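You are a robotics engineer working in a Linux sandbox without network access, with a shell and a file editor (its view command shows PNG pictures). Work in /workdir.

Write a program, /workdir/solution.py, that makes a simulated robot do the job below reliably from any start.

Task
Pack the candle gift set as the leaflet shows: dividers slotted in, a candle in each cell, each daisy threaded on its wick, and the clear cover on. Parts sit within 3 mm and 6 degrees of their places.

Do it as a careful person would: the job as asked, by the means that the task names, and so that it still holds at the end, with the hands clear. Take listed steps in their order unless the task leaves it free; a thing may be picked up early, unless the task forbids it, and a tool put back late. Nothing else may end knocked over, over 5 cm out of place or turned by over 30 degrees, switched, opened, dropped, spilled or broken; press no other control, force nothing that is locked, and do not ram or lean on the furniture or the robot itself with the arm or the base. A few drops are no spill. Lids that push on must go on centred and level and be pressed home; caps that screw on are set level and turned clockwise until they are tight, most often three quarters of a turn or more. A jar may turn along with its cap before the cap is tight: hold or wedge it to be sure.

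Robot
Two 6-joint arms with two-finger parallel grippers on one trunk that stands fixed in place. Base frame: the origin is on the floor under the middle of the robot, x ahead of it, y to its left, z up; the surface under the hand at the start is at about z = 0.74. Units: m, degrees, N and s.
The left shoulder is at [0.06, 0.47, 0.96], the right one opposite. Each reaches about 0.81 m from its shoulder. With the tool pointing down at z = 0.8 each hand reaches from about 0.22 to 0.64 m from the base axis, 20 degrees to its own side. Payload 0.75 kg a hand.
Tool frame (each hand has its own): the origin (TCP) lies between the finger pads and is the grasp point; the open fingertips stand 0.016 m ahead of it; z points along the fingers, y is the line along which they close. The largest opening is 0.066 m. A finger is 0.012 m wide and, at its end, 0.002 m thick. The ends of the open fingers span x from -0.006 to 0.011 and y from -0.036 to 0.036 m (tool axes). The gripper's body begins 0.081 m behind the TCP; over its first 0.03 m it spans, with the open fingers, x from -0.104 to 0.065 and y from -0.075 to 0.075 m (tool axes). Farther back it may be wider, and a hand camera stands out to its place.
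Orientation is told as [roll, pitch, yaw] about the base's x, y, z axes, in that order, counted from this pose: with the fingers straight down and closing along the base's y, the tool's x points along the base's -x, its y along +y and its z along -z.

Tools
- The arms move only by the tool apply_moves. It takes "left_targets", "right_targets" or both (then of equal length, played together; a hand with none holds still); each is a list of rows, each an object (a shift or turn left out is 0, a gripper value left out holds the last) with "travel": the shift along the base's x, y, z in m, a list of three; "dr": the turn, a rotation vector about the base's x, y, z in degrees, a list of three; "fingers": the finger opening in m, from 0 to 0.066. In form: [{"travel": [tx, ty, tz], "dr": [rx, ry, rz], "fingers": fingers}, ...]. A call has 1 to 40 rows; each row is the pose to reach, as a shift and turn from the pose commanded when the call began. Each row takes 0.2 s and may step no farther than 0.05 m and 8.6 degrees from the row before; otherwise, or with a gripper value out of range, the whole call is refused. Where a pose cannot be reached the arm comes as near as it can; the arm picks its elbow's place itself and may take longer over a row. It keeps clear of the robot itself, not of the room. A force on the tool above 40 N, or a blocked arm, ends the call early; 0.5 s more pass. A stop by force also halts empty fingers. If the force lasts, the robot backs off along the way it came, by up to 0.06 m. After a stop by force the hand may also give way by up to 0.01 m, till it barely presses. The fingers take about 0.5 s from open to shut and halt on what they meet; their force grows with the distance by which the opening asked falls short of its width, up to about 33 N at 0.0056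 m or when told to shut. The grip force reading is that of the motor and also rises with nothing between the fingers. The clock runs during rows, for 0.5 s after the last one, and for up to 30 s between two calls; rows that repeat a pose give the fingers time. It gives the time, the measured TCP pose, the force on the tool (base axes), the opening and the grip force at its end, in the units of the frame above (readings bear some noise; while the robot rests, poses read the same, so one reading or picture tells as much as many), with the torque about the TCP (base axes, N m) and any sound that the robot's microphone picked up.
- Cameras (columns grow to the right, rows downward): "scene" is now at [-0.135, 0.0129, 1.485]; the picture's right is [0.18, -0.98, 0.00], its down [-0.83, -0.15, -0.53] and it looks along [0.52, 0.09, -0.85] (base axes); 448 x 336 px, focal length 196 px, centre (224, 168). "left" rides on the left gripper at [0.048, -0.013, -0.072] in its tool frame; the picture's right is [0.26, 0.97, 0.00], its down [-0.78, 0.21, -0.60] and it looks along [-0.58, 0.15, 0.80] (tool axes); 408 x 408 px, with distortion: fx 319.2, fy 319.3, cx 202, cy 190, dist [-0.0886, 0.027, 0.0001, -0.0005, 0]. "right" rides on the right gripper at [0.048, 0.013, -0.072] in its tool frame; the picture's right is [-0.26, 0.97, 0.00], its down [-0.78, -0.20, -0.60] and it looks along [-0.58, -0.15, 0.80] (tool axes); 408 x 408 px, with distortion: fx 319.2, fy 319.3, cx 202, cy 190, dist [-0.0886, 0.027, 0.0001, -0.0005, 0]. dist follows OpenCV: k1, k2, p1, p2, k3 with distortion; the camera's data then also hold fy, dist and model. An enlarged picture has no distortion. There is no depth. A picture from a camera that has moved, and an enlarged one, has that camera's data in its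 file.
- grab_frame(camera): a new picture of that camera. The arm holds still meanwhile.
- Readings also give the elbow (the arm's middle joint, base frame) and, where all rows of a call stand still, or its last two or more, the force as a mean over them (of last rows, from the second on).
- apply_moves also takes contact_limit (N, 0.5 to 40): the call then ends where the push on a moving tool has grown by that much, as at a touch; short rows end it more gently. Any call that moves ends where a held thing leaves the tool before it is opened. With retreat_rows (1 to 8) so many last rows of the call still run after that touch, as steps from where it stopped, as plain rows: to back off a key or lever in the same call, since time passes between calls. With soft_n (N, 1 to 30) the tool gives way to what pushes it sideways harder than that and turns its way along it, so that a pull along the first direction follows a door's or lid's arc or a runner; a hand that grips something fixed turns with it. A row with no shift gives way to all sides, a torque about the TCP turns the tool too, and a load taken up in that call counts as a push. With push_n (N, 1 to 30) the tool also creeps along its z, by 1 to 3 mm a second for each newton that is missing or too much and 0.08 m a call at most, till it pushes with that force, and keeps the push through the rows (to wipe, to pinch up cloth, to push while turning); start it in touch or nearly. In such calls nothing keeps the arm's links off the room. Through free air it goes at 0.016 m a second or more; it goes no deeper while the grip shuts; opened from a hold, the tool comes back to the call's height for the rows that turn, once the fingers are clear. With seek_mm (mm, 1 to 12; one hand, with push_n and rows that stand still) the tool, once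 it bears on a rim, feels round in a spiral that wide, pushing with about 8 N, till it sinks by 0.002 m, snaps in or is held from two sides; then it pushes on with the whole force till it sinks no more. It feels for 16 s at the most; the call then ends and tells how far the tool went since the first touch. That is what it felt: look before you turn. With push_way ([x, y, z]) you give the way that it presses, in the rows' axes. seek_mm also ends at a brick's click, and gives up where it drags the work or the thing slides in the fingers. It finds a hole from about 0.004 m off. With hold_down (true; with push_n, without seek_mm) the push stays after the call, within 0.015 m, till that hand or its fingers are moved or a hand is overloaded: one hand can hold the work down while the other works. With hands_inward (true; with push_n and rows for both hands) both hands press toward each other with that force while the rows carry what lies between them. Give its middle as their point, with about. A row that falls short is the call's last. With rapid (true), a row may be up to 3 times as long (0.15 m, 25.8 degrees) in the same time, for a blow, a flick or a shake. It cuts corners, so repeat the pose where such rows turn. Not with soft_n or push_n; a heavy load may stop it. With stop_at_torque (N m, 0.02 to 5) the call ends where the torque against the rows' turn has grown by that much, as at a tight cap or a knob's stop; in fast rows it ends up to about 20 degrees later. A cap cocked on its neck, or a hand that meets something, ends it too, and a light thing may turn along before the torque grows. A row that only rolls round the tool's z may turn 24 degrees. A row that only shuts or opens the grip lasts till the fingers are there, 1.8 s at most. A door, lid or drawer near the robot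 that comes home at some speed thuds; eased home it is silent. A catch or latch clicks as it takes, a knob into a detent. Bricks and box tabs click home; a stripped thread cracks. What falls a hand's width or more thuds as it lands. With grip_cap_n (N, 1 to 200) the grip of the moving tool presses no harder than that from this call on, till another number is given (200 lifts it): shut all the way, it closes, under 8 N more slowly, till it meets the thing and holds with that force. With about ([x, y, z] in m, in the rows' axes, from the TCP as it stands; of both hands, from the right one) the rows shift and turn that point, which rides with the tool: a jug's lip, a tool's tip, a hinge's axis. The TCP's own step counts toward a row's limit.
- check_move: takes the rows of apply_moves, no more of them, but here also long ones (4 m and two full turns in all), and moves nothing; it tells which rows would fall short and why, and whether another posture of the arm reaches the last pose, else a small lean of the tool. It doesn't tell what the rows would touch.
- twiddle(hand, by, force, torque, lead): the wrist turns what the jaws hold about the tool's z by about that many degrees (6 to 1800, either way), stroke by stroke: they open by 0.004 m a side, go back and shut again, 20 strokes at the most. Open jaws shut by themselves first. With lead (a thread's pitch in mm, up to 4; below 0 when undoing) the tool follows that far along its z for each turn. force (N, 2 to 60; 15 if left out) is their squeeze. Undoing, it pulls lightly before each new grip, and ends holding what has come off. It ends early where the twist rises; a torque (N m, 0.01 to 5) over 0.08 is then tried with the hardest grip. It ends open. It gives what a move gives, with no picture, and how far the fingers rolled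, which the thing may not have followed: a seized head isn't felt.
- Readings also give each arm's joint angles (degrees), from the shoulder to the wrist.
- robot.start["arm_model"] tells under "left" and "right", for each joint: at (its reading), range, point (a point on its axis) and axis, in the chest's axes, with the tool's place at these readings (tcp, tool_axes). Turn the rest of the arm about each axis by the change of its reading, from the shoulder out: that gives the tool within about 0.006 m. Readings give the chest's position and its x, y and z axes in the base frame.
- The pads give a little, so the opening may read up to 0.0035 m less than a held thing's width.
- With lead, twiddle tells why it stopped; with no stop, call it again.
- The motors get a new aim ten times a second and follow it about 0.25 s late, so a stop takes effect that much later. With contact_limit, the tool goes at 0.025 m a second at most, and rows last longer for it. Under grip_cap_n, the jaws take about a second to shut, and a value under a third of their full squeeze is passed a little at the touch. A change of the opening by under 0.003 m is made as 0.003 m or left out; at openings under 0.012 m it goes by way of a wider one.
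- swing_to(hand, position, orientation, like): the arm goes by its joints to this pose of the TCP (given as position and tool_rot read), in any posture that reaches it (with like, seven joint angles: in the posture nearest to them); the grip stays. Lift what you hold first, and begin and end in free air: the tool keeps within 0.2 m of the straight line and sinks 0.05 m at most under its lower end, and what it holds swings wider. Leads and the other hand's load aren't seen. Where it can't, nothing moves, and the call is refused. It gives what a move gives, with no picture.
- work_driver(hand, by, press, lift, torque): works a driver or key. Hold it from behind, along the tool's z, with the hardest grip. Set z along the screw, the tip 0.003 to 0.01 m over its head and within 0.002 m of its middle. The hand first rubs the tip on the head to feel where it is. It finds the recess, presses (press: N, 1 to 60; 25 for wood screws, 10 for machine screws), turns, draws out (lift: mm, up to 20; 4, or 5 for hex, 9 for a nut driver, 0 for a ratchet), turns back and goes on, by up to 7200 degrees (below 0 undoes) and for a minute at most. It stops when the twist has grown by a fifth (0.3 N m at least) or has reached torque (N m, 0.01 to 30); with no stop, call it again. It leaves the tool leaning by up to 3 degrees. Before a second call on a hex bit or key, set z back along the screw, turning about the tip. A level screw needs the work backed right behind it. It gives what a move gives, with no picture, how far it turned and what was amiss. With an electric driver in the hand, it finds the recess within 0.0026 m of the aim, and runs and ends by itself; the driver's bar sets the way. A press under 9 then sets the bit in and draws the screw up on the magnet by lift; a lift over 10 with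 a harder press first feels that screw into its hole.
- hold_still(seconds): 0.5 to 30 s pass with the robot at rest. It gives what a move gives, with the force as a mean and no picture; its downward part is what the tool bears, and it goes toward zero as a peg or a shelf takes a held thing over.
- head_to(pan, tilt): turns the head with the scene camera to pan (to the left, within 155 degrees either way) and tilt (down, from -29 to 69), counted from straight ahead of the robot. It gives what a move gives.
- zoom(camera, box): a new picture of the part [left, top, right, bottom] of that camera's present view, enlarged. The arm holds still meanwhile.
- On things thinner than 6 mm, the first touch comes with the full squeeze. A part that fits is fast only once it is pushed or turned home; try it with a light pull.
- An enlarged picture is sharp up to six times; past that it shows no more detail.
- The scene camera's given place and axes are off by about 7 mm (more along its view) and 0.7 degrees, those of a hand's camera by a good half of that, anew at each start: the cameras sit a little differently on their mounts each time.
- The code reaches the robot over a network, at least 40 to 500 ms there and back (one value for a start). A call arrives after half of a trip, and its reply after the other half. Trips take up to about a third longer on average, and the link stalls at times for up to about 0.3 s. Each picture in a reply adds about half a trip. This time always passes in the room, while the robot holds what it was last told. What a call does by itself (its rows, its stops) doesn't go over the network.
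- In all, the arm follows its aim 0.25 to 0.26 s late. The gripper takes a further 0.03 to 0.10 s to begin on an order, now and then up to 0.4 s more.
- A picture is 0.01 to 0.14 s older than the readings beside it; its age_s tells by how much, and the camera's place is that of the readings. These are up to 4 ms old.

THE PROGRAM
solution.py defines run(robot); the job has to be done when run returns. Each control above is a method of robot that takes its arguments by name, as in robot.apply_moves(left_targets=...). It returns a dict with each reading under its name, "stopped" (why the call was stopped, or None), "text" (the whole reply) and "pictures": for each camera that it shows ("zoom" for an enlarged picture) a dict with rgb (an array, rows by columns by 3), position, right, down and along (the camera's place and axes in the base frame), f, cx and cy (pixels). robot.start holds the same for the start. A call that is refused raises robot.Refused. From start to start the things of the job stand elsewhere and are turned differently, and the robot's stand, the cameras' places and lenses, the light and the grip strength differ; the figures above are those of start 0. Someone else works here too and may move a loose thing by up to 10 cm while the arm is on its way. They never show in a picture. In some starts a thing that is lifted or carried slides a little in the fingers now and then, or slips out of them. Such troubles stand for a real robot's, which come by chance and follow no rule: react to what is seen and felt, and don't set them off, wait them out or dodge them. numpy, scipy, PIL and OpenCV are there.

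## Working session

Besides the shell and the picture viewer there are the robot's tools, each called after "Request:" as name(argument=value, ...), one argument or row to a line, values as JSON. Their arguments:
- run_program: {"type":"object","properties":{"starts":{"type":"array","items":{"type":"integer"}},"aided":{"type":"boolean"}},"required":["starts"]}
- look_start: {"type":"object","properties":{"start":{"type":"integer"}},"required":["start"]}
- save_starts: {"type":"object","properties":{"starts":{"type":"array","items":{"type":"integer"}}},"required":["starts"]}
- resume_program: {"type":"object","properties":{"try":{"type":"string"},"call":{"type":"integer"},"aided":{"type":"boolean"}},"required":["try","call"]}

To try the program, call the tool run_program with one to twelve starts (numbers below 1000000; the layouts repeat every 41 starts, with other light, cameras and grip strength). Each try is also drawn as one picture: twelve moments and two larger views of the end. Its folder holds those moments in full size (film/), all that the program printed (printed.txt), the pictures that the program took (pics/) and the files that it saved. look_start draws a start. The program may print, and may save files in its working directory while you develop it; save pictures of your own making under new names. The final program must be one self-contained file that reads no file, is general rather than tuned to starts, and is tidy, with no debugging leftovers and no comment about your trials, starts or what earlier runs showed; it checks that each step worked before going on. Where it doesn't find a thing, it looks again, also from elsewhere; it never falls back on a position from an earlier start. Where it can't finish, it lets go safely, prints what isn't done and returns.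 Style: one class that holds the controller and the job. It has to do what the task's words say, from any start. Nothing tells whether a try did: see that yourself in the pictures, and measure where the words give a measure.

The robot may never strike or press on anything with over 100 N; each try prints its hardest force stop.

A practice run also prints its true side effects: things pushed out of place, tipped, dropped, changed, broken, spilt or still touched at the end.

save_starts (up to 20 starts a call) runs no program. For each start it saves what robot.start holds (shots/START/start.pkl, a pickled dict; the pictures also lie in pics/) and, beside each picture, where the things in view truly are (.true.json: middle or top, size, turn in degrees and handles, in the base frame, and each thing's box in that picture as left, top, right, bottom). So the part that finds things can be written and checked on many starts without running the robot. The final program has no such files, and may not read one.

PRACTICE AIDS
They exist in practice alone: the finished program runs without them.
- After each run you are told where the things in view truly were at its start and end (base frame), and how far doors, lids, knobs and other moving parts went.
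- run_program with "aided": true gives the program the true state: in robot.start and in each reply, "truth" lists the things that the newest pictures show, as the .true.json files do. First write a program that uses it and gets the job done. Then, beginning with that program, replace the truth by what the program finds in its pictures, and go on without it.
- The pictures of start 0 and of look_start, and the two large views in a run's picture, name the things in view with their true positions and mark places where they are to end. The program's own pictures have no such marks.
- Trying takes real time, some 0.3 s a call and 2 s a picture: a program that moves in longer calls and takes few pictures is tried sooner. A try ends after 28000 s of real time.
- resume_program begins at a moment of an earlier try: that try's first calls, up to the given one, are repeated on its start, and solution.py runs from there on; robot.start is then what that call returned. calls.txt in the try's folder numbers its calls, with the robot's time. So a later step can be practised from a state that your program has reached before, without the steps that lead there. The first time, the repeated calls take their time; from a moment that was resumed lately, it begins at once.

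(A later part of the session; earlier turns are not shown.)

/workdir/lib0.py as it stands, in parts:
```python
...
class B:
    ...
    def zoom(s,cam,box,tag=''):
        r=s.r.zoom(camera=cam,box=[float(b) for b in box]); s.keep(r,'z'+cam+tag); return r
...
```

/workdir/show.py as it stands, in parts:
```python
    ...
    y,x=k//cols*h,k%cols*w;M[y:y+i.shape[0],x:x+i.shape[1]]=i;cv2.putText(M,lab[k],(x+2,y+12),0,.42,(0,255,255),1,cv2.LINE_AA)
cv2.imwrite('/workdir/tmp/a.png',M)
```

Request:
run_program(
  starts=[26,27,28,29,30,31,32,33],
  aided=false,
)

```text
start 26: the program ran to its end; ended at 1139 s after 601 calls; force stops 0; side effects: none; picture: runs/052_start26/film.png
truly, at the start (base frame, m): long divider middle [0.406, 0.23, 0.766], turned -90.0 degrees; short divider middle [0.365, 0.385, 0.766], turned -90.0 degrees; short divider middle [0.365, 0.23, 0.766], turned -90.0 degrees; short divider middle [0.365, 0.075, 0.766], turned -90.0 degrees; ivory tulip candle middle [0.578, 0.03, 0.783], turned -90.0 degrees; orange wax daisy middle [0.303, 0.347, 0.753], turned -5.0 degrees; ivory tulip candle middle [0.594, -0.09, 0.783], turned -5.0 degrees; teal wax daisy middle [0.328, 0.286, 0.753], turned -127.0 degrees; ivory tulip candle middle [0.434, -0.097, 0.783], turned 4.0 degrees; pink wax daisy middle [0.287, 0.03, 0.751], turned -93.0 degrees; lilac tulip candle middle [0.5, 0.03, 0.783], turned -90.0 degrees; lilac tulip candle middle [0.565, -0.155, 0.783], turned 101.0 degrees; ivory tulip candle middle [0.558, -0.03, 0.783], turned -97.0 degrees; ivory tulip candle middle [0.321, 0.181, 0.783], turned 7.0 degrees; teal wax daisy middle [0.294, 0.102, 0.753], turned 40.0 degrees; ivory tulip candle middle [0.436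, -0.214, 0.758], turned -44.0 degrees
truly, at the end (base frame, m): long divider middle [0.513, 0.23, 0.771], turned -90.0 degrees; short divider middle [0.513, 0.23, 0.771], turned 0.0 degrees; short divider middle [0.513, 0.168, 0.771], turned 0.0 degrees; short divider middle [0.512, 0.292, 0.771], turned 0.0 degrees; ivory tulip candle middle [0.483, 0.137, 0.788], turned -105.0 degrees; orange wax daisy middle [0.544, 0.324, 0.807], turned 11.0 degrees; ivory tulip candle middle [0.481, 0.262, 0.788], turned -15.0 degrees; teal wax daisy middle [0.483, 0.199, 0.807], turned -141.0 degrees; ivory tulip candle middle [0.543, 0.324, 0.788], turned 0.0 degrees; pink wax daisy middle [0.481, 0.262, 0.807], turned -107.0 degrees; lilac tulip candle middle [0.544, 0.138, 0.788], turned -90.0 degrees; lilac tulip candle middle [0.482, 0.324, 0.788], turned 150.0 degrees; ivory tulip candle middle [0.543, 0.26, 0.788], turned -105.0 degrees; pink wax daisy middle [0.544, 0.199, 0.807], turned -153.0 degrees; ivory tulip candle middle [0.543, 0.2, 0.788], turned 30.0 degrees; teal wax daisy middle [0.543, 0.26, 0.807], turned 68.0 degrees
The gift set is packed.

start 27: the program ran to its end; ended at 925 s after 554 calls; force stops 0; side effects: none; picture: runs/052_start27/film.png
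truly, at the start (base frame, m): long divider middle [0.406, 0.18, 0.766], turned -90.0 degrees; short divider middle [0.365, 0.335, 0.766], turned -90.0 degrees; short divider middle [0.365, 0.18, 0.766], turned -90.0 degrees; short divider middle [0.365, 0.025, 0.766], turned -90.0 degrees; ivory tulip candle middle [0.379, -0.079, 0.783], turned -178.0 degrees; orange wax daisy middle [0.409, 0.374, 0.753], turned -136.0 degrees; ivory tulip candle middle [0.601, -0.113, 0.783], turned 105.0 degrees; teal wax daisy middle [0.286, 0.393, 0.75], turned -178.0 degrees; ivory tulip candle middle [0.578, -0.176, 0.783], turned -90.0 degrees; lilac tulip candle middle [0.5, -0.02, 0.783], turned -90.0 degrees; lilac tulip candle middle [0.427, -0.173, 0.783], turned 30.0 degrees; ivory tulip candle middle [0.5, -0.176, 0.783], turned -90.0 degrees; pink wax daisy middle [0.295, 0.186, 0.753], turned -135.0 degrees; ivory tulip candle middle [0.307, -0.11, 0.783], turned 91.0 degrees; teal wax daisy middle [0.396, 0.007, 0.753], turned -18.0 degrees; ivory tulip candle middle [0.481, -0.084, 0.783], turned 144.0 degrees
truly, at the end (base frame, m): long divider middle [0.513, 0.18, 0.771], turned -90.0 degrees; short divider middle [0.513, 0.18, 0.771], turned 0.0 degrees; short divider middle [0.513, 0.118, 0.771], turned 0.0 degrees; short divider middle [0.513, 0.242, 0.771], turned 0.0 degrees; ivory tulip candle middle [0.483, 0.149, 0.788], turned -180.0 degrees; orange wax daisy middle [0.544, 0.273, 0.807], turned -92.0 degrees; ivory tulip candle middle [0.543, 0.212, 0.788], turned -135.0 degrees; teal wax daisy middle [0.543, 0.212, 0.807], turned 93.0 degrees; ivory tulip candle middle [0.543, 0.273, 0.788], turned -44.0 degrees; pink wax daisy middle [0.543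, 0.149, 0.807], turned -118.0 degrees; lilac tulip candle middle [0.544, 0.086, 0.788], turned -91.0 degrees; lilac tulip candle middle [0.481, 0.272, 0.788], turned 60.0 degrees; ivory tulip candle middle [0.544, 0.149, 0.788], turned -61.0 degrees; pink wax daisy middle [0.483, 0.211, 0.807], turned -121.0 degrees; ivory tulip candle middle [0.483, 0.212, 0.788], turned 120.0 degrees; teal wax daisy middle [0.483, 0.149, 0.807], turned 40.0 degrees
The gift set is packed.

start 28: the program ran to its end; ended at 841 s after 605 calls; force stops 0; side effects: none; picture: runs/052_start28/film.png
truly, at the start (base frame, m): long divider middle [0.406, 0.28, 0.766], turned -90.0 degrees; short divider middle [0.365, 0.435, 0.766], turned -90.0 degrees; short divider middle [0.365, 0.28, 0.766], turned -90.0 degrees; short divider middle [0.365, 0.125, 0.766], turned -90.0 degrees; ivory tulip candle middle [0.578, 0.08, 0.783], turned -90.0 degrees; orange wax daisy middle [0.449, 0.466, 0.753], turned 3.0 degrees; ivory tulip candle middle [0.594, -0.016, 0.783], turned 38.0 degrees; teal wax daisy middle [0.491, 0.495, 0.753], turned -2.0 degrees; ivory tulip candle middle [0.562, -0.111, 0.783], turned 96.0 degrees; lilac tulip candle middle [0.5, 0.08, 0.783], turned -90.0 degrees; lilac tulip candle middle [0.5, 0.002, 0.783], turned -90.0 degrees; ivory tulip candle middle [0.462, -0.091, 0.783], turned 163.0 degrees; ivory tulip candle middle [0.389, -0.085, 0.783], turned -164.0 degrees; teal wax daisy middle [0.317, 0.047, 0.753], turned 168.0 degrees; ivory tulip candle middle [0.397, 0.011, 0.783], turned 124.0 degrees; orange wax daisy middle [0.312, -0.007, 0.753], turned 124.0 degrees
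truly, at the end (base frame, m): long divider middle [0.512, 0.28, 0.771], turned -90.0 degrees; short divider middle [0.512, 0.28, 0.771], turned 0.0 degrees; short divider middle [0.512, 0.218, 0.771], turned 0.0 degrees; short divider middle [0.512, 0.342, 0.771], turned 0.0 degrees; ivory tulip candle middle [0.483, 0.187, 0.788], turned -105.0 degrees; orange wax daisy middle [0.543, 0.375, 0.807], turned -12.0 degrees; ivory tulip candle middle [0.544, 0.249, 0.788], turned 29.0 degrees; teal wax daisy middle [0.481, 0.249, 0.807], turned -106.0 degrees; ivory tulip candle middle [0.482, 0.311, 0.788], turned 150.0 degrees; pink wax daisy middle [0.543, 0.248, 0.807], turned -2.0 degrees; lilac tulip candle middle [0.544, 0.187, 0.788], turned -90.0 degrees; lilac tulip candle middle [0.48, 0.374, 0.788], turned -46.0 degrees; ivory tulip candle middle [0.543, 0.375, 0.788], turned -136.0 degrees; pink wax daisy middle [0.483, 0.311, 0.807], turned 78.0 degrees; ivory tulip candle middle [0.482, 0.249, 0.788], turned -150.0 degrees; teal wax daisy middle [0.542, 0.311, 0.807], turned -163.0 degrees
The gift set is packed.

start 29: the program ran to its end; ended at 788 s after 532 calls; force stops 0; side effects: none; picture: runs/052_start29/film.png
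truly, at the start (base frame, m): long divider middle [0.406, 0.08, 0.766], turned -90.0 degrees; short divider middle [0.365, 0.235, 0.766], turned -90.0 degrees; short divider middle [0.365, 0.08, 0.766], turned -90.0 degrees; short divider middle [0.365, -0.075, 0.766], turned -90.0 degrees; ivory tulip candle middle [0.578, -0.12, 0.783], turned -90.0 degrees; orange wax daisy middle [0.297, 0.065, 0.753], turned 64.0 degrees; ivory tulip candle middle [0.592, -0.208, 0.783], turned -95.0 degrees; teal wax daisy middle [0.29, 0.16, 0.752], turned 154.0 degrees; ivory tulip candle middle [0.429, -0.137, 0.783], turned 66.0 degrees; pink wax daisy middle [0.328, -0.121, 0.753], turned -80.0 degrees; lilac tulip candle middle [0.605, -0.283, 0.783], turned 125.0 degrees; lilac tulip candle middle [0.5, -0.198, 0.783], turned -90.0 degrees; ivory tulip candle middle [0.494, -0.291, 0.783], turned 144.0 degrees; ivory tulip candle middle [0.353, -0.179, 0.783], turned 102.0 degrees; teal wax daisy middle [0.404, 0.277, 0.753], turned 158.0 degrees; ivory tulip candle middle [0.378, -0.291, 0.783], turned 115.0 degrees
truly, at the end (base frame, m): long divider middle [0.513, 0.08, 0.771], turned 90.0 degrees; short divider middle [0.513, 0.08, 0.771], turned 0.0 degrees; short divider middle [0.513, 0.018, 0.771], turned 0.0 degrees; short divider middle [0.513, 0.142, 0.771], turned 0.0 degrees; ivory tulip candle middle [0.482, 0.049, 0.788], turned -75.0 degrees; orange wax daisy middle [0.543, 0.174, 0.807], turned 82.0 degrees; ivory tulip candle middle [0.543, 0.111, 0.788], turned -44.0 degrees; teal wax daisy middle [0.544, 0.11, 0.807], turned -62.0 degrees; ivory tulip candle middle [0.543, 0.049, 0.788], turned 74.0 degrees; pink wax daisy middle [0.48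, 0.111, 0.807], turned -51.0 degrees; lilac tulip candle middle [0.481, 0.173, 0.788], turned -180.0 degrees; lilac tulip candle middle [0.544, -0.012, 0.788], turned -74.0 degrees; ivory tulip candle middle [0.543, 0.174, 0.788], turned -162.0 degrees; pink wax daisy middle [0.544, 0.049, 0.807], turned -20.0 degrees; ivory tulip candle middle [0.481, 0.111, 0.788], turned 105.0 degrees; teal wax daisy middle [0.481, 0.05, 0.807], turned 82.0 degrees
The gift set is packed.

start 30: the program ran to its end; ended at 764 s after 527 calls; force stops 0; side effects: none; picture: runs/052_start30/film.png
truly, at the start (base frame, m): long divider middle [0.406, 0.18, 0.766], turned -90.0 degrees; short divider middle [0.365, 0.335, 0.766], turned -90.0 degrees; short divider middle [0.365, 0.18, 0.766], turned -90.0 degrees; short divider middle [0.365, 0.025, 0.766], turned -90.0 degrees; ivory tulip candle middle [0.578, -0.02, 0.783], turned -90.0 degrees; orange wax daisy middle [0.422, 0.377, 0.753], turned -87.0 degrees; ivory tulip candle middle [0.578, -0.098, 0.783], turned -90.0 degrees; teal wax daisy middle [0.318, 0.27, 0.753], turned -90.0 degrees; ivory tulip candle middle [0.578, -0.176, 0.783], turned -90.0 degrees; pink wax daisy middle [0.408, -0.106, 0.753], turned -85.0 degrees; lilac tulip candle middle [0.5, -0.02, 0.783], turned -90.0 degrees; lilac tulip candle middle [0.5, -0.098, 0.783], turned -90.0 degrees; ivory tulip candle middle [0.47, -0.167, 0.783], turned -21.0 degrees; pink wax daisy middle [0.318, 0.15, 0.753], turned -90.0 degrees; ivory tulip candle middle [0.395, -0.177, 0.783], turned 153.0 degrees; teal wax daisy middle [0.401, 0.024, 0.753], turned -57.0 degrees
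truly, at the end (base frame, m): long divider middle [0.513, 0.18, 0.771], turned -90.0 degrees; short divider middle [0.514, 0.18, 0.771], turned 0.0 degrees; short divider middle [0.513, 0.118, 0.771], turned 0.0 degrees; short divider middle [0.513, 0.242, 0.771], turned 0.0 degrees; ivory tulip candle middle [0.544, 0.148, 0.788], turned -136.0 degrees; orange wax daisy middle [0.546, 0.272, 0.807], turned -102.0 degrees; ivory tulip candle middle [0.483, 0.148, 0.788], turned -60.0 degrees; teal wax daisy middle [0.544, 0.21, 0.807], turned -73.0 degrees; ivory tulip candle middle [0.546, 0.272, 0.788], turned -45.0 degrees; pink wax daisy middle [0.482, 0.211, 0.807], turned -55.0 degrees; lilac tulip candle middle [0.544, 0.086, 0.788], turned -90.0 degrees; lilac tulip candle middle [0.483, 0.273, 0.788], turned -105.0 degrees; ivory tulip candle middle [0.482, 0.211, 0.788], turned 15.0 degrees; pink wax daisy middle [0.544, 0.148, 0.807], turned -90.0 degrees; ivory tulip candle middle [0.483, 0.086, 0.788], turned 120.0 degrees; teal wax daisy middle [0.483, 0.148, 0.807], turned -41.0 degrees
The gift set is packed.

start 31: the program ran to its end; ended at 967 s after 590 calls; force stops 0; side effects: none; picture: runs/052_start31/film.png
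truly, at the start (base frame, m): long divider middle [0.406, 0.18, 0.766], turned -90.0 degrees; short divider middle [0.365, 0.335, 0.766], turned -90.0 degrees; short divider middle [0.365, 0.18, 0.766], turned -90.0 degrees; short divider middle [0.365, 0.025, 0.766], turned -90.0 degrees; ivory tulip candle middle [0.312, 0.04, 0.783], turned -3.0 degrees; orange wax daisy middle [0.306, 0.422, 0.753], turned -57.0 degrees; ivory tulip candle middle [0.514, -0.098, 0.783], turned -23.0 degrees; teal wax daisy middle [0.425, 0.351, 0.753], turned 143.0 degrees; ivory tulip candle middle [0.59, -0.189, 0.783], turned 34.0 degrees; pink wax daisy middle [0.303, 0.337, 0.753], turned -145.0 degrees; lilac tulip candle middle [0.567, -0.002, 0.783], turned 113.0 degrees; lilac tulip candle middle [0.309, -0.069, 0.783], turned 68.0 degrees; ivory tulip candle middle [0.475, -0.16, 0.783], turned 0.0 degrees; pink wax daisy middle [0.366, -0.077, 0.753], turned 163.0 degrees; ivory tulip candle middle [0.448, -0.02, 0.783], turned -24.0 degrees; teal wax daisy middle [0.393, -0.196, 0.753], turned 99.0 degrees
truly, at the end (base frame, m): long divider middle [0.513, 0.18, 0.771], turned -90.0 degrees; short divider middle [0.513, 0.18, 0.771], turned 0.0 degrees; short divider middle [0.513, 0.118, 0.771], turned 0.0 degrees; short divider middle [0.513, 0.242, 0.771], turned 0.0 degrees; ivory tulip candle middle [0.482, 0.211, 0.788], turned 14.0 degrees; orange wax daisy middle [0.543, 0.273, 0.807], turned -55.0 degrees; ivory tulip candle middle [0.543, 0.148, 0.788], turned -16.0 degrees; teal wax daisy middle [0.482, 0.15, 0.807], turned 142.0 degrees; ivory tulip candle middle [0.543, 0.212, 0.788], turned 75.0 degrees; pink wax daisy middle [0.482, 0.21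, 0.807], turned -146.0 degrees; lilac tulip candle middle [0.543, 0.087, 0.788], turned 105.0 degrees; lilac tulip candle middle [0.481, 0.272, 0.788], turned 75.0 degrees; ivory tulip candle middle [0.482, 0.15, 0.788], turned 14.0 degrees; pink wax daisy middle [0.544, 0.148, 0.807], turned -168.0 degrees; ivory tulip candle middle [0.482, 0.088, 0.788], turned -15.0 degrees; teal wax daisy middle [0.543, 0.212, 0.807], turned 158.0 degrees
The gift set is packed.

start 32: the program ran to its end; ended at 874 s after 579 calls; force stops 0; side effects: none; picture: runs/052_start32/film.png
truly, at the start (base frame, m): long divider middle [0.406, 0.18, 0.766], turned -90.0 degrees; short divider middle [0.365, 0.335, 0.766], turned -90.0 degrees; short divider middle [0.365, 0.18, 0.766], turned -90.0 degrees; short divider middle [0.365, 0.025, 0.766], turned -90.0 degrees; ivory tulip candle middle [0.528, -0.031, 0.783], turned 119.0 degrees; orange wax daisy middle [0.312, 0.095, 0.753], turned -40.0 degrees; ivory tulip candle middle [0.606, -0.092, 0.783], turned -63.0 degrees; ivory tulip candle middle [0.395, -0.177, 0.783], turned 142.0 degrees; pink wax daisy middle [0.331, 0.395, 0.753], turned -12.0 degrees; lilac tulip candle middle [0.324, 0.189, 0.783], turned 103.0 degrees; lilac tulip candle middle [0.659, -0.216, 0.758], turned 97.0 degrees; ivory tulip candle middle [0.507, -0.208, 0.783], turned -65.0 degrees; pink wax daisy middle [0.335, 0.017, 0.753], turned 18.0 degrees; ivory tulip candle middle [0.434, -0.03, 0.783], turned -105.0 degrees; teal wax daisy middle [0.325, 0.254, 0.753], turned 40.0 degrees; ivory tulip candle middle [0.422, -0.098, 0.783], turned -90.0 degrees
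truly, at the end (base frame, m): long divider middle [0.514, 0.18, 0.771], turned -90.0 degrees; short divider middle [0.513, 0.242, 0.771], turned 0.0 degrees; short divider middle [0.514, 0.118, 0.771], turned -180.0 degrees; short divider middle [0.514, 0.18, 0.771], turned 0.0 degrees; ivory tulip candle middle [0.483, 0.086, 0.788], turned 121.0 degrees; orange wax daisy middle [0.484, 0.087, 0.807], turned -24.0 degrees; ivory tulip candle middle [0.546, 0.211, 0.788], turned -45.0 degrees; teal wax daisy middle [0.546, 0.212, 0.807], turned -80.0 degrees; ivory tulip candle middle [0.544, 0.273, 0.788], turned 104.0 degrees; pink wax daisy middle [0.481, 0.21, 0.807], turned -10.0 degrees; lilac tulip candle middle [0.545, 0.086, 0.788], turned 105.0 degrees; lilac tulip candle middle [0.482, 0.272, 0.788], turned 150.0 degrees; ivory tulip candle middle [0.482, 0.21, 0.788], turned -74.0 degrees; pink wax daisy middle [0.545, 0.149, 0.807], turned 49.0 degrees; ivory tulip candle middle [0.545, 0.149, 0.788], turned -90.0 degrees; teal wax daisy middle [0.483, 0.15, 0.807], turned 39.0 degrees
The gift set is packed.

start 33: the program ran to its end; ended at 928 s after 523 calls; force stops 0; side effects: none; picture: runs/052_start33/film.png
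truly, at the start (base frame, m): long divider middle [0.406, 0.18, 0.766], turned -90.0 degrees; short divider middle [0.365, 0.335, 0.766], turned -90.0 degrees; short divider middle [0.365, 0.18, 0.766], turned -90.0 degrees; short divider middle [0.365, 0.025, 0.766], turned -90.0 degrees; ivory tulip candle middle [0.572, 0.008, 0.783], turned -95.0 degrees; orange wax daisy middle [0.304, 0.228, 0.753], turned -102.0 degrees; ivory tulip candle middle [0.578, -0.098, 0.783], turned -90.0 degrees; teal wax daisy middle [0.409, 0.368, 0.753], turned -93.0 degrees; ivory tulip candle middle [0.593, -0.16, 0.783], turned 3.0 degrees; pink wax daisy middle [0.326, 0.178, 0.753], turned -89.0 degrees; lilac tulip candle middle [0.438, -0.001, 0.783], turned 33.0 degrees; lilac tulip candle middle [0.5, -0.098, 0.783], turned -90.0 degrees; ivory tulip candle middle [0.503, -0.211, 0.783], turned 92.0 degrees; pink wax daisy middle [0.461, 0.346, 0.753], turned 51.0 degrees; ivory tulip candle middle [0.428, -0.193, 0.783], turned -121.0 degrees; teal wax daisy middle [0.333, -0.085, 0.753], turned -17.0 degrees
truly, at the end (base frame, m): long divider middle [0.513, 0.18, 0.771], turned -90.0 degrees; short divider middle [0.513, 0.18, 0.771], turned 0.0 degrees; short divider middle [0.513, 0.118, 0.771], turned 0.0 degrees; short divider middle [0.513, 0.242, 0.771], turned 0.0 degrees; ivory tulip candle middle [0.482, 0.087, 0.788], turned -89.0 degrees; orange wax daisy middle [0.544, 0.273, 0.807], turned -73.0 degrees; ivory tulip candle middle [0.543, 0.149, 0.788], turned -89.0 degrees; teal wax daisy middle [0.484, 0.149, 0.807], turned -136.0 degrees; ivory tulip candle middle [0.543, 0.211, 0.788], turned 45.0 degrees; pink wax daisy middle [0.482,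 0.212, 0.807], turned -78.0 degrees; lilac tulip candle middle [0.545, 0.087, 0.788], turned 46.0 degrees; lilac tulip candle middle [0.482, 0.273, 0.788], turned -104.0 degrees; ivory tulip candle middle [0.543, 0.273, 0.788], turned 135.0 degrees; pink wax daisy middle [0.542, 0.149, 0.807], turned 21.0 degrees; ivory tulip candle middle [0.481, 0.212, 0.788], turned -95.0 degrees; teal wax daisy middle [0.544, 0.211, 0.807], turned 12.0 degrees
The gift set is packed.
```

```bash
cd /workdir && cat > lastpics.py <<'E'
import sys,glob,cv2,numpy as np
# lastpics.py RUN... : the last enlarged head picture that each try took
ims=[]
for run in sys.argv[1:]:
    for r in sorted(glob.glob(f'/workdir/runs/{run}*')):
        for f in sorted(glob.glob(r+'/pics/*zoom.png'),key=lambda f:-int(f.split('/')[-1].split('_')[0])):
            im=cv2.imread(f)
            if im.shape[0]!=im.shape[1]: break
        im=cv2.resize(im,(336,252),interpolation=cv2.INTER_AREA);cv2.putText(im,r.split('/')[-1],(2,12),0,.45,(0,255,255),1,cv2.LINE_AA);ims.append(im)
while len(ims)%4: ims.append(0*ims[0])
cv2.imwrite('/workdir/tmp/a.png',np.vstack([np.hstack(ims[k:k+4]) for k in range(0,len(ims),4)]))
E
python3 lastpics.py 052
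```

```text
(no output)
```

View /workdir/tmp/a.png

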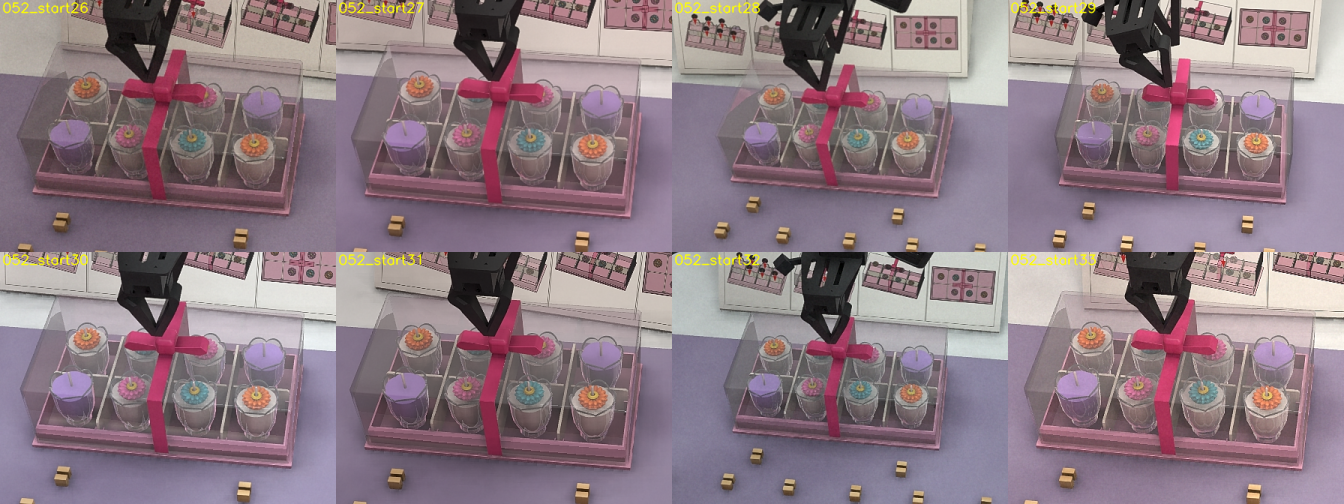

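Request:
run_program(
  starts=[34,35,36,37,38,39,40],
  aided=false,
)

```text
start 34: the program ran to its end; ended at 729 s after 494 calls; force stops 0; side effects: none; picture: runs/053_start34/film.png
truly, at the start (base frame, m): long divider middle [0.406, 0.23, 0.766], turned -90.0 degrees; short divider middle [0.365, 0.385, 0.766], turned -90.0 degrees; short divider middle [0.365, 0.23, 0.766], turned -90.0 degrees; short divider middle [0.365, 0.075, 0.766], turned -90.0 degrees; ivory tulip candle middle [0.563, 0.029, 0.783], turned 90.0 degrees; ivory tulip candle middle [0.584, -0.071, 0.783], turned 104.0 degrees; teal wax daisy middle [0.523, 0.392, 0.753], turned 173.0 degrees; ivory tulip candle middle [0.567, -0.204, 0.758], turned -7.0 degrees; pink wax daisy middle [0.296, 0.511, 0.753], turned 72.0 degrees; lilac tulip candle middle [0.37, -0.134, 0.783], turned -129.0 degrees; lilac tulip candle middle [0.5, -0.048, 0.783], turned -90.0 degrees; ivory tulip candle middle [0.331, -0.024, 0.783], turned 78.0 degrees; ivory tulip candle middle [0.472, 0.039, 0.783], turned -25.0 degrees; teal wax daisy middle [0.33, 0.099, 0.753], turned -68.0 degrees; ivory tulip candle middle [0.479, -0.137, 0.783], turned 94.0 degrees; orange wax daisy middle [0.412, -0.049, 0.753], turned 105.0 degrees
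truly, at the end (base frame, m): long divider middle [0.514, 0.23, 0.771], turned -90.0 degrees; short divider middle [0.514, 0.292, 0.771], turned 0.0 degrees; short divider middle [0.513, 0.168, 0.771], turned 0.0 degrees; short divider middle [0.514, 0.23, 0.771], turned 0.0 degrees; ivory tulip candle middle [0.483, 0.199, 0.788], turned 90.0 degrees; orange wax daisy middle [0.546, 0.322, 0.807], turned -27.0 degrees; ivory tulip candle middle [0.545, 0.26, 0.788], turned 165.0 degrees; teal wax daisy middle [0.544, 0.261, 0.807], turned -112.0 degrees; ivory tulip candle middle [0.482, 0.135, 0.788], turned 145.0 degrees; pink wax daisy middle [0.482, 0.26, 0.807], turned 28.0 degrees; lilac tulip candle middle [0.482, 0.322, 0.788], turned -105.0 degrees; lilac tulip candle middle [0.545, 0.137, 0.788], turned -90.0 degrees; ivory tulip candle middle [0.483, 0.26, 0.788], turned 105.0 degrees; pink wax daisy middle [0.546, 0.198, 0.807], turned -69.0 degrees; ivory tulip candle middle [0.545, 0.198, 0.788], turned -30.0 degrees; teal wax daisy middle [0.482, 0.2, 0.807], turned -82.0 degrees
The gift set is packed.

start 35: the program ran to its end; ended at 948 s after 548 calls; force stops 0; side effects: none; picture: runs/053_start35/film.png
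truly, at the start (base frame, m): long divider middle [0.406, 0.18, 0.766], turned -90.0 degrees; short divider middle [0.365, 0.335, 0.766], turned -90.0 degrees; short divider middle [0.365, 0.18, 0.766], turned -90.0 degrees; short divider middle [0.365, 0.025, 0.766], turned -90.0 degrees; ivory tulip candle middle [0.402, -0.142, 0.783], turned 117.0 degrees; ivory tulip candle middle [0.495, -0.012, 0.783], turned -96.0 degrees; teal wax daisy middle [0.427, 0.347, 0.753], turned 2.0 degrees; ivory tulip candle middle [0.647, -0.162, 0.758], turned -103.0 degrees; pink wax daisy middle [0.304, 0.415, 0.753], turned -35.0 degrees; lilac tulip candle middle [0.304, -0.108, 0.783], turned 170.0 degrees; lilac tulip candle middle [0.508, -0.089, 0.783], turned -170.0 degrees; ivory tulip candle middle [0.504, -0.159, 0.783], turned -9.0 degrees; pink wax daisy middle [0.316, 0.17, 0.753], turned -6.0 degrees; ivory tulip candle middle [0.316, -0.037, 0.783], turned -50.0 degrees; teal wax daisy middle [0.299, 0.083, 0.753], turned 34.0 degrees; ivory tulip candle middle [0.408, -0.019, 0.783], turned 96.0 degrees
truly, at the end (base frame, m): long divider middle [0.512, 0.181, 0.771], turned -90.0 degrees; short divider middle [0.512, 0.242, 0.771], turned 0.0 degrees; short divider middle [0.512, 0.119, 0.771], turned 0.0 degrees; short divider middle [0.512, 0.181, 0.771], turned 0.0 degrees; ivory tulip candle middle [0.48, 0.212, 0.788], turned 135.0 degrees; orange wax daisy middle [0.543, 0.273, 0.807], turned 170.0 degrees; ivory tulip candle middle [0.48, 0.087, 0.788], turned -90.0 degrees; teal wax daisy middle [0.543, 0.212, 0.807], turned -12.0 degrees; ivory tulip candle middle [0.543, 0.274, 0.788], turned -75.0 degrees; pink wax daisy middle [0.48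, 0.211, 0.807], turned -64.0 degrees; lilac tulip candle middle [0.48, 0.274, 0.788], turned -166.0 degrees; lilac tulip candle middle [0.543, 0.087, 0.788], turned -149.0 degrees; ivory tulip candle middle [0.542, 0.211, 0.788], turned 30.0 degrees; pink wax daisy middle [0.543, 0.149, 0.807], turned 9.0 degrees; ivory tulip candle middle [0.481, 0.149, 0.788], turned -29.0 degrees; teal wax daisy middle [0.481, 0.15, 0.807], turned 66.0 degrees
The gift set is packed.

start 36: the program ran to its end; ended at 1004 s after 625 calls; force stops 0; side effects: none; picture: runs/053_start36/film.png
truly, at the start (base frame, m): long divider middle [0.406, 0.23, 0.766], turned -90.0 degrees; short divider middle [0.365, 0.385, 0.766], turned -90.0 degrees; short divider middle [0.365, 0.23, 0.766], turned -90.0 degrees; short divider middle [0.365, 0.075, 0.766], turned -90.0 degrees; ivory tulip candle middle [0.578, 0.03, 0.783], turned -90.0 degrees; ivory tulip candle middle [0.576, -0.061, 0.783], turned -87.0 degrees; ivory tulip candle middle [0.315, -0.048, 0.783], turned 44.0 degrees; lilac tulip candle middle [0.5, 0.03, 0.783], turned -90.0 degrees; lilac tulip candle middle [0.479, -0.219, 0.759], turned -178.0 degrees; ivory tulip candle middle [0.413, -0.133, 0.783], turned 11.0 degrees; pink wax daisy middle [0.4, 0.413, 0.753], turned 74.0 degrees; ivory tulip candle middle [0.414, -0.054, 0.783], turned -122.0 degrees; teal wax daisy middle [0.315, 0.2, 0.753], turned 24.0 degrees; ivory tulip candle middle [0.605, -0.169, 0.783], turned 83.0 degrees; orange wax daisy middle [0.316, 0.25, 0.753], turned 133.0 degrees; clear cover middle [0.492, 0.6, 0.799], turned -103.0 degrees
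truly, at the end (base frame, m): long divider middle [0.514, 0.229, 0.771], turned -90.0 degrees; short divider middle [0.513, 0.292, 0.771], turned 0.0 degrees; short divider middle [0.514, 0.167, 0.771], turned 0.0 degrees; short divider middle [0.514, 0.229, 0.771], turned 0.0 degrees; ivory tulip candle middle [0.483, 0.137, 0.788], turned -165.0 degrees; orange wax daisy middle [0.544, 0.321, 0.807], turned 22.0 degrees; ivory tulip candle middle [0.482, 0.199, 0.788], turned -45.0 degrees; teal wax daisy middle [0.545, 0.261, 0.807], turned 96.0 degrees; ivory tulip candle middle [0.544, 0.26, 0.788], turned 61.0 degrees; pink wax daisy middle [0.483, 0.261, 0.807], turned 69.0 degrees; lilac tulip candle middle [0.545, 0.136, 0.788], turned -90.0 degrees; lilac tulip candle middle [0.483, 0.322, 0.788], turned 0.0 degrees; ivory tulip candle middle [0.483, 0.26, 0.788], turned 15.0 degrees; pink wax daisy middle [0.545, 0.198, 0.807], turned 58.0 degrees; ivory tulip candle middle [0.545, 0.198, 0.788], turned -105.0 degrees; teal wax daisy middle [0.482, 0.199, 0.807], turned 39.0 degrees
The gift set is packed.

start 37: the program ran to its end; ended at 1276 s after 689 calls; force stops 0; side effects: none; picture: runs/053_start37/film.png
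truly, at the start (base frame, m): long divider middle [0.406, 0.18, 0.766], turned -90.0 degrees; short divider middle [0.365, 0.335, 0.766], turned -90.0 degrees; short divider middle [0.365, 0.18, 0.766], turned -90.0 degrees; short divider middle [0.365, 0.025, 0.766], turned -90.0 degrees; ivory tulip candle middle [0.497, 0.002, 0.783], turned -47.0 degrees; orange wax daisy middle [0.402, 0.395, 0.753], turned 30.0 degrees; ivory tulip candle middle [0.568, -0.117, 0.783], turned -41.0 degrees; teal wax daisy middle [0.519, 0.399, 0.753], turned 134.0 degrees; ivory tulip candle middle [0.663, -0.21, 0.758], turned 54.0 degrees; lilac tulip candle middle [0.321, -0.116, 0.783], turned -85.0 degrees; lilac tulip candle middle [0.5, -0.098, 0.783], turned -90.0 degrees; ivory tulip candle middle [0.47, -0.212, 0.783], turned -156.0 degrees; pink wax daisy middle [0.304, 0.205, 0.753], turned 128.0 degrees; ivory tulip candle middle [0.552, -0.182, 0.783], turned -88.0 degrees; teal wax daisy middle [0.373, -0.141, 0.753], turned 178.0 degrees; ivory tulip candle middle [0.43, -0.075, 0.783], turned -61.0 degrees
truly, at the end (base frame, m): long divider middle [0.513, 0.18, 0.771], turned -90.0 degrees; short divider middle [0.514, 0.18, 0.771], turned 0.0 degrees; short divider middle [0.513, 0.118, 0.771], turned 0.0 degrees; short divider middle [0.513, 0.242, 0.771], turned 0.0 degrees; ivory tulip candle middle [0.483, 0.147, 0.788], turned -58.0 degrees; orange wax daisy middle [0.544, 0.272, 0.807], turned -72.0 degrees; ivory tulip candle middle [0.483, 0.211, 0.788], turned 15.0 degrees; teal wax daisy middle [0.482, 0.147, 0.807], turned 120.0 degrees; ivory tulip candle middle [0.544, 0.15, 0.788], turned 106.0 degrees; pink wax daisy middle [0.544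, 0.15, 0.807], turned 111.0 degrees; lilac tulip candle middle [0.481, 0.272, 0.788], turned -60.0 degrees; lilac tulip candle middle [0.543, 0.087, 0.788], turned -45.0 degrees; ivory tulip candle middle [0.482, 0.087, 0.788], turned 177.0 degrees; pink wax daisy middle [0.483, 0.211, 0.807], turned 126.0 degrees; ivory tulip candle middle [0.544, 0.272, 0.788], turned -45.0 degrees; teal wax daisy middle [0.544, 0.211, 0.807], turned -122.0 degrees
The gift set is packed.

start 38: the program ran to its end; ended at 1049 s after 572 calls; force stops 0; side effects: none; picture: runs/053_start38/film.png
truly, at the start (base frame, m): long divider middle [0.406, 0.23, 0.766], turned -90.0 degrees; short divider middle [0.365, 0.385, 0.766], turned -90.0 degrees; short divider middle [0.365, 0.23, 0.766], turned -90.0 degrees; short divider middle [0.365, 0.075, 0.766], turned -90.0 degrees; ivory tulip candle middle [0.424, -0.025, 0.783], turned -179.0 degrees; ivory tulip candle middle [0.578, -0.048, 0.783], turned -90.0 degrees; teal wax daisy middle [0.44, 0.441, 0.753], turned -147.0 degrees; ivory tulip candle middle [0.517, -0.13, 0.783], turned 13.0 degrees; pink wax daisy middle [0.32, 0.404, 0.753], turned 15.0 degrees; lilac tulip candle middle [0.415, -0.148, 0.783], turned -56.0 degrees; lilac tulip candle middle [0.5, -0.048, 0.783], turned -90.0 degrees; ivory tulip candle middle [0.313, -0.015, 0.783], turned -163.0 degrees; pink wax daisy middle [0.29, 0.199, 0.752], turned 84.0 degrees; ivory tulip candle middle [0.487, 0.046, 0.783], turned 58.0 degrees; teal wax daisy middle [0.305, 0.126, 0.753], turned 112.0 degrees; ivory tulip candle middle [0.345, -0.09, 0.783], turned 97.0 degrees
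truly, at the end (base frame, m): long divider middle [0.511, 0.23, 0.771], turned -90.0 degrees; short divider middle [0.512, 0.292, 0.771], turned 0.0 degrees; short divider middle [0.511, 0.168, 0.771], turned 0.0 degrees; short divider middle [0.511, 0.23, 0.771], turned 0.0 degrees; ivory tulip candle middle [0.543, 0.199, 0.788], turned -180.0 degrees; orange wax daisy middle [0.543, 0.324, 0.807], turned -164.0 degrees; ivory tulip candle middle [0.481, 0.199, 0.788], turned -136.0 degrees; teal wax daisy middle [0.541, 0.259, 0.807], turned -160.0 degrees; ivory tulip candle middle [0.543, 0.324, 0.788], turned 104.0 degrees; pink wax daisy middle [0.543, 0.199, 0.807], turned -15.0 degrees; lilac tulip candle middle [0.48, 0.322, 0.788], turned -46.0 degrees; lilac tulip candle middle [0.543, 0.137, 0.788], turned -91.0 degrees; ivory tulip candle middle [0.48, 0.261, 0.788], turned -135.0 degrees; pink wax daisy middle [0.48, 0.26, 0.807], turned 62.0 degrees; ivory tulip candle middle [0.479, 0.138, 0.788], turned -30.0 degrees; teal wax daisy middle [0.482, 0.199, 0.807], turned 123.0 degrees
The gift set is packed.

start 39: the program ran to its end; ended at 755 s after 497 calls; force stops 0; side effects: none; picture: runs/053_start39/film.png
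truly, at the start (base frame, m): long divider middle [0.406, 0.28, 0.766], turned -90.0 degrees; short divider middle [0.365, 0.435, 0.766], turned -90.0 degrees; short divider middle [0.365, 0.28, 0.766], turned -90.0 degrees; short divider middle [0.365, 0.125, 0.766], turned -90.0 degrees; ivory tulip candle middle [0.578, 0.08, 0.783], turned -90.0 degrees; ivory tulip candle middle [0.365, 0.004, 0.783], turned 80.0 degrees; ivory tulip candle middle [0.604, -0.082, 0.783], turned -14.0 degrees; pink wax daisy middle [0.309, 0.178, 0.753], turned -166.0 degrees; lilac tulip candle middle [0.491, 0.083, 0.783], turned 178.0 degrees; lilac tulip candle middle [0.458, -0.005, 0.783], turned -12.0 degrees; ivory tulip candle middle [0.475, -0.173, 0.759], turned 165.0 degrees; pink wax daisy middle [0.32, 0.397, 0.753], turned -46.0 degrees; ivory tulip candle middle [0.411, 0.094, 0.783], turned 136.0 degrees; teal wax daisy middle [0.446, 0.473, 0.753], turned -96.0 degrees; ivory tulip candle middle [0.392, -0.086, 0.783], turned 31.0 degrees; orange wax daisy middle [0.307, 0.069, 0.753], turned -119.0 degrees
truly, at the end (base frame, m): long divider middle [0.513, 0.28, 0.771], turned -90.0 degrees; short divider middle [0.513, 0.342, 0.771], turned 0.0 degrees; short divider middle [0.513, 0.218, 0.771], turned 0.0 degrees; short divider middle [0.513, 0.28, 0.771], turned 0.0 degrees; ivory tulip candle middle [0.483, 0.249, 0.788], turned -105.0 degrees; orange wax daisy middle [0.543, 0.373, 0.807], turned -95.0 degrees; ivory tulip candle middle [0.544, 0.311, 0.788], turned 120.0 degrees; teal wax daisy middle [0.482, 0.25, 0.807], turned 58.0 degrees; ivory tulip candle middle [0.544, 0.373, 0.788], turned 45.0 degrees; pink wax daisy middle [0.543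, 0.25, 0.807], turned -138.0 degrees; lilac tulip candle middle [0.543, 0.187, 0.788], turned 180.0 degrees; lilac tulip candle middle [0.482, 0.373, 0.788], turned -15.0 degrees; ivory tulip candle middle [0.544, 0.25, 0.788], turned -45.0 degrees; pink wax daisy middle [0.482, 0.311, 0.807], turned -47.0 degrees; ivory tulip candle middle [0.482, 0.187, 0.788], turned 135.0 degrees; teal wax daisy middle [0.544, 0.311, 0.807], turned 160.0 degrees
The gift set is packed.

start 40: the program ran to its end; ended at 1315 s after 718 calls; force stops 0; side effects: none; picture: runs/053_start40/film.png
truly, at the start (base frame, m): long divider middle [0.406, 0.18, 0.766], turned -90.0 degrees; short divider middle [0.365, 0.335, 0.766], turned -90.0 degrees; short divider middle [0.365, 0.18, 0.766], turned -90.0 degrees; short divider middle [0.365, 0.025, 0.766], turned -90.0 degrees; ivory tulip candle middle [0.661, -0.114, 0.758], turned 133.0 degrees; orange wax daisy middle [0.331, 0.17, 0.753], turned -128.0 degrees; ivory tulip candle middle [0.319, -0.08, 0.783], turned -93.0 degrees; ivory tulip candle middle [0.407, -0.18, 0.783], turned 68.0 degrees; lilac tulip candle middle [0.538, -0.123, 0.783], turned 68.0 degrees; lilac tulip candle middle [0.482, -0.213, 0.783], turned 45.0 degrees; ivory tulip candle middle [0.58, -0.21, 0.783], turned 159.0 degrees; pink wax daisy middle [0.43, 0.392, 0.753], turned -151.0 degrees; ivory tulip candle middle [0.411, -0.042, 0.783], turned -81.0 degrees; teal wax daisy middle [0.402, 0.334, 0.753], turned -166.0 degrees; ivory tulip candle middle [0.429, -0.111, 0.783], turned -159.0 degrees; orange wax daisy middle [0.321, 0.254, 0.753], turned 169.0 degrees
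truly, at the end (base frame, m): long divider middle [0.515, 0.179, 0.771], turned -90.0 degrees; short divider middle [0.515, 0.241, 0.771], turned 0.0 degrees; short divider middle [0.515, 0.117, 0.771], turned 0.0 degrees; short divider middle [0.515, 0.179, 0.771], turned 0.0 degrees; ivory tulip candle middle [0.485, 0.208, 0.788], turned -165.0 degrees; orange wax daisy middle [0.484, 0.085, 0.807], turned -113.0 degrees; ivory tulip candle middle [0.483, 0.148, 0.788], turned -75.0 degrees; teal wax daisy middle [0.546, 0.21, 0.807], turned -142.0 degrees; ivory tulip candle middle [0.546, 0.21, 0.788], turned 113.0 degrees; pink wax daisy middle [0.546, 0.147, 0.807], turned -112.0 degrees; lilac tulip candle middle [0.546, 0.086, 0.788], turned 105.0 degrees; lilac tulip candle middle [0.483, 0.271, 0.788], turned 91.0 degrees; ivory tulip candle middle [0.545, 0.272, 0.788], turned 149.0 degrees; pink wax daisy middle [0.484, 0.208, 0.807], turned -163.0 degrees; ivory tulip candle middle [0.485, 0.084, 0.788], turned -76.0 degrees; teal wax daisy middle [0.484, 0.147, 0.807], turned 165.0 degrees
The gift set is packed.
```

```bash
cd /workdir && python3 lastpics.py 053 && cp tmp/a.png tmp/b.png && python3 - <<'E'
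import glob,cv2,numpy as np
ims=[]
for r in sorted(glob.glob('/workdir/runs/049*')+glob.glob('/workdir/runs/05[23]*')):
    fs=sorted(glob.glob(r+'/pics/*zoom.png'),key=lambda f:int(f.split('/')[-1].split('_')[0]))
    im=cv2.imread(fs[1])[:125,150:448];im=cv2.resize(im,None,fx=1.5,fy=1.5,interpolation=cv2.INTER_CUBIC)
    cv2.putText(im,r.split('_start')[-1],(2,12),0,.45,(0,0,255),1,cv2.LINE_AA);ims.append(im)
cv2.imwrite('/workdir/tmp/a.png',np.vstack([np.hstack(ims[k:k+3]) for k in range(0,21,3)]))
E
```

```text
(no output)
```

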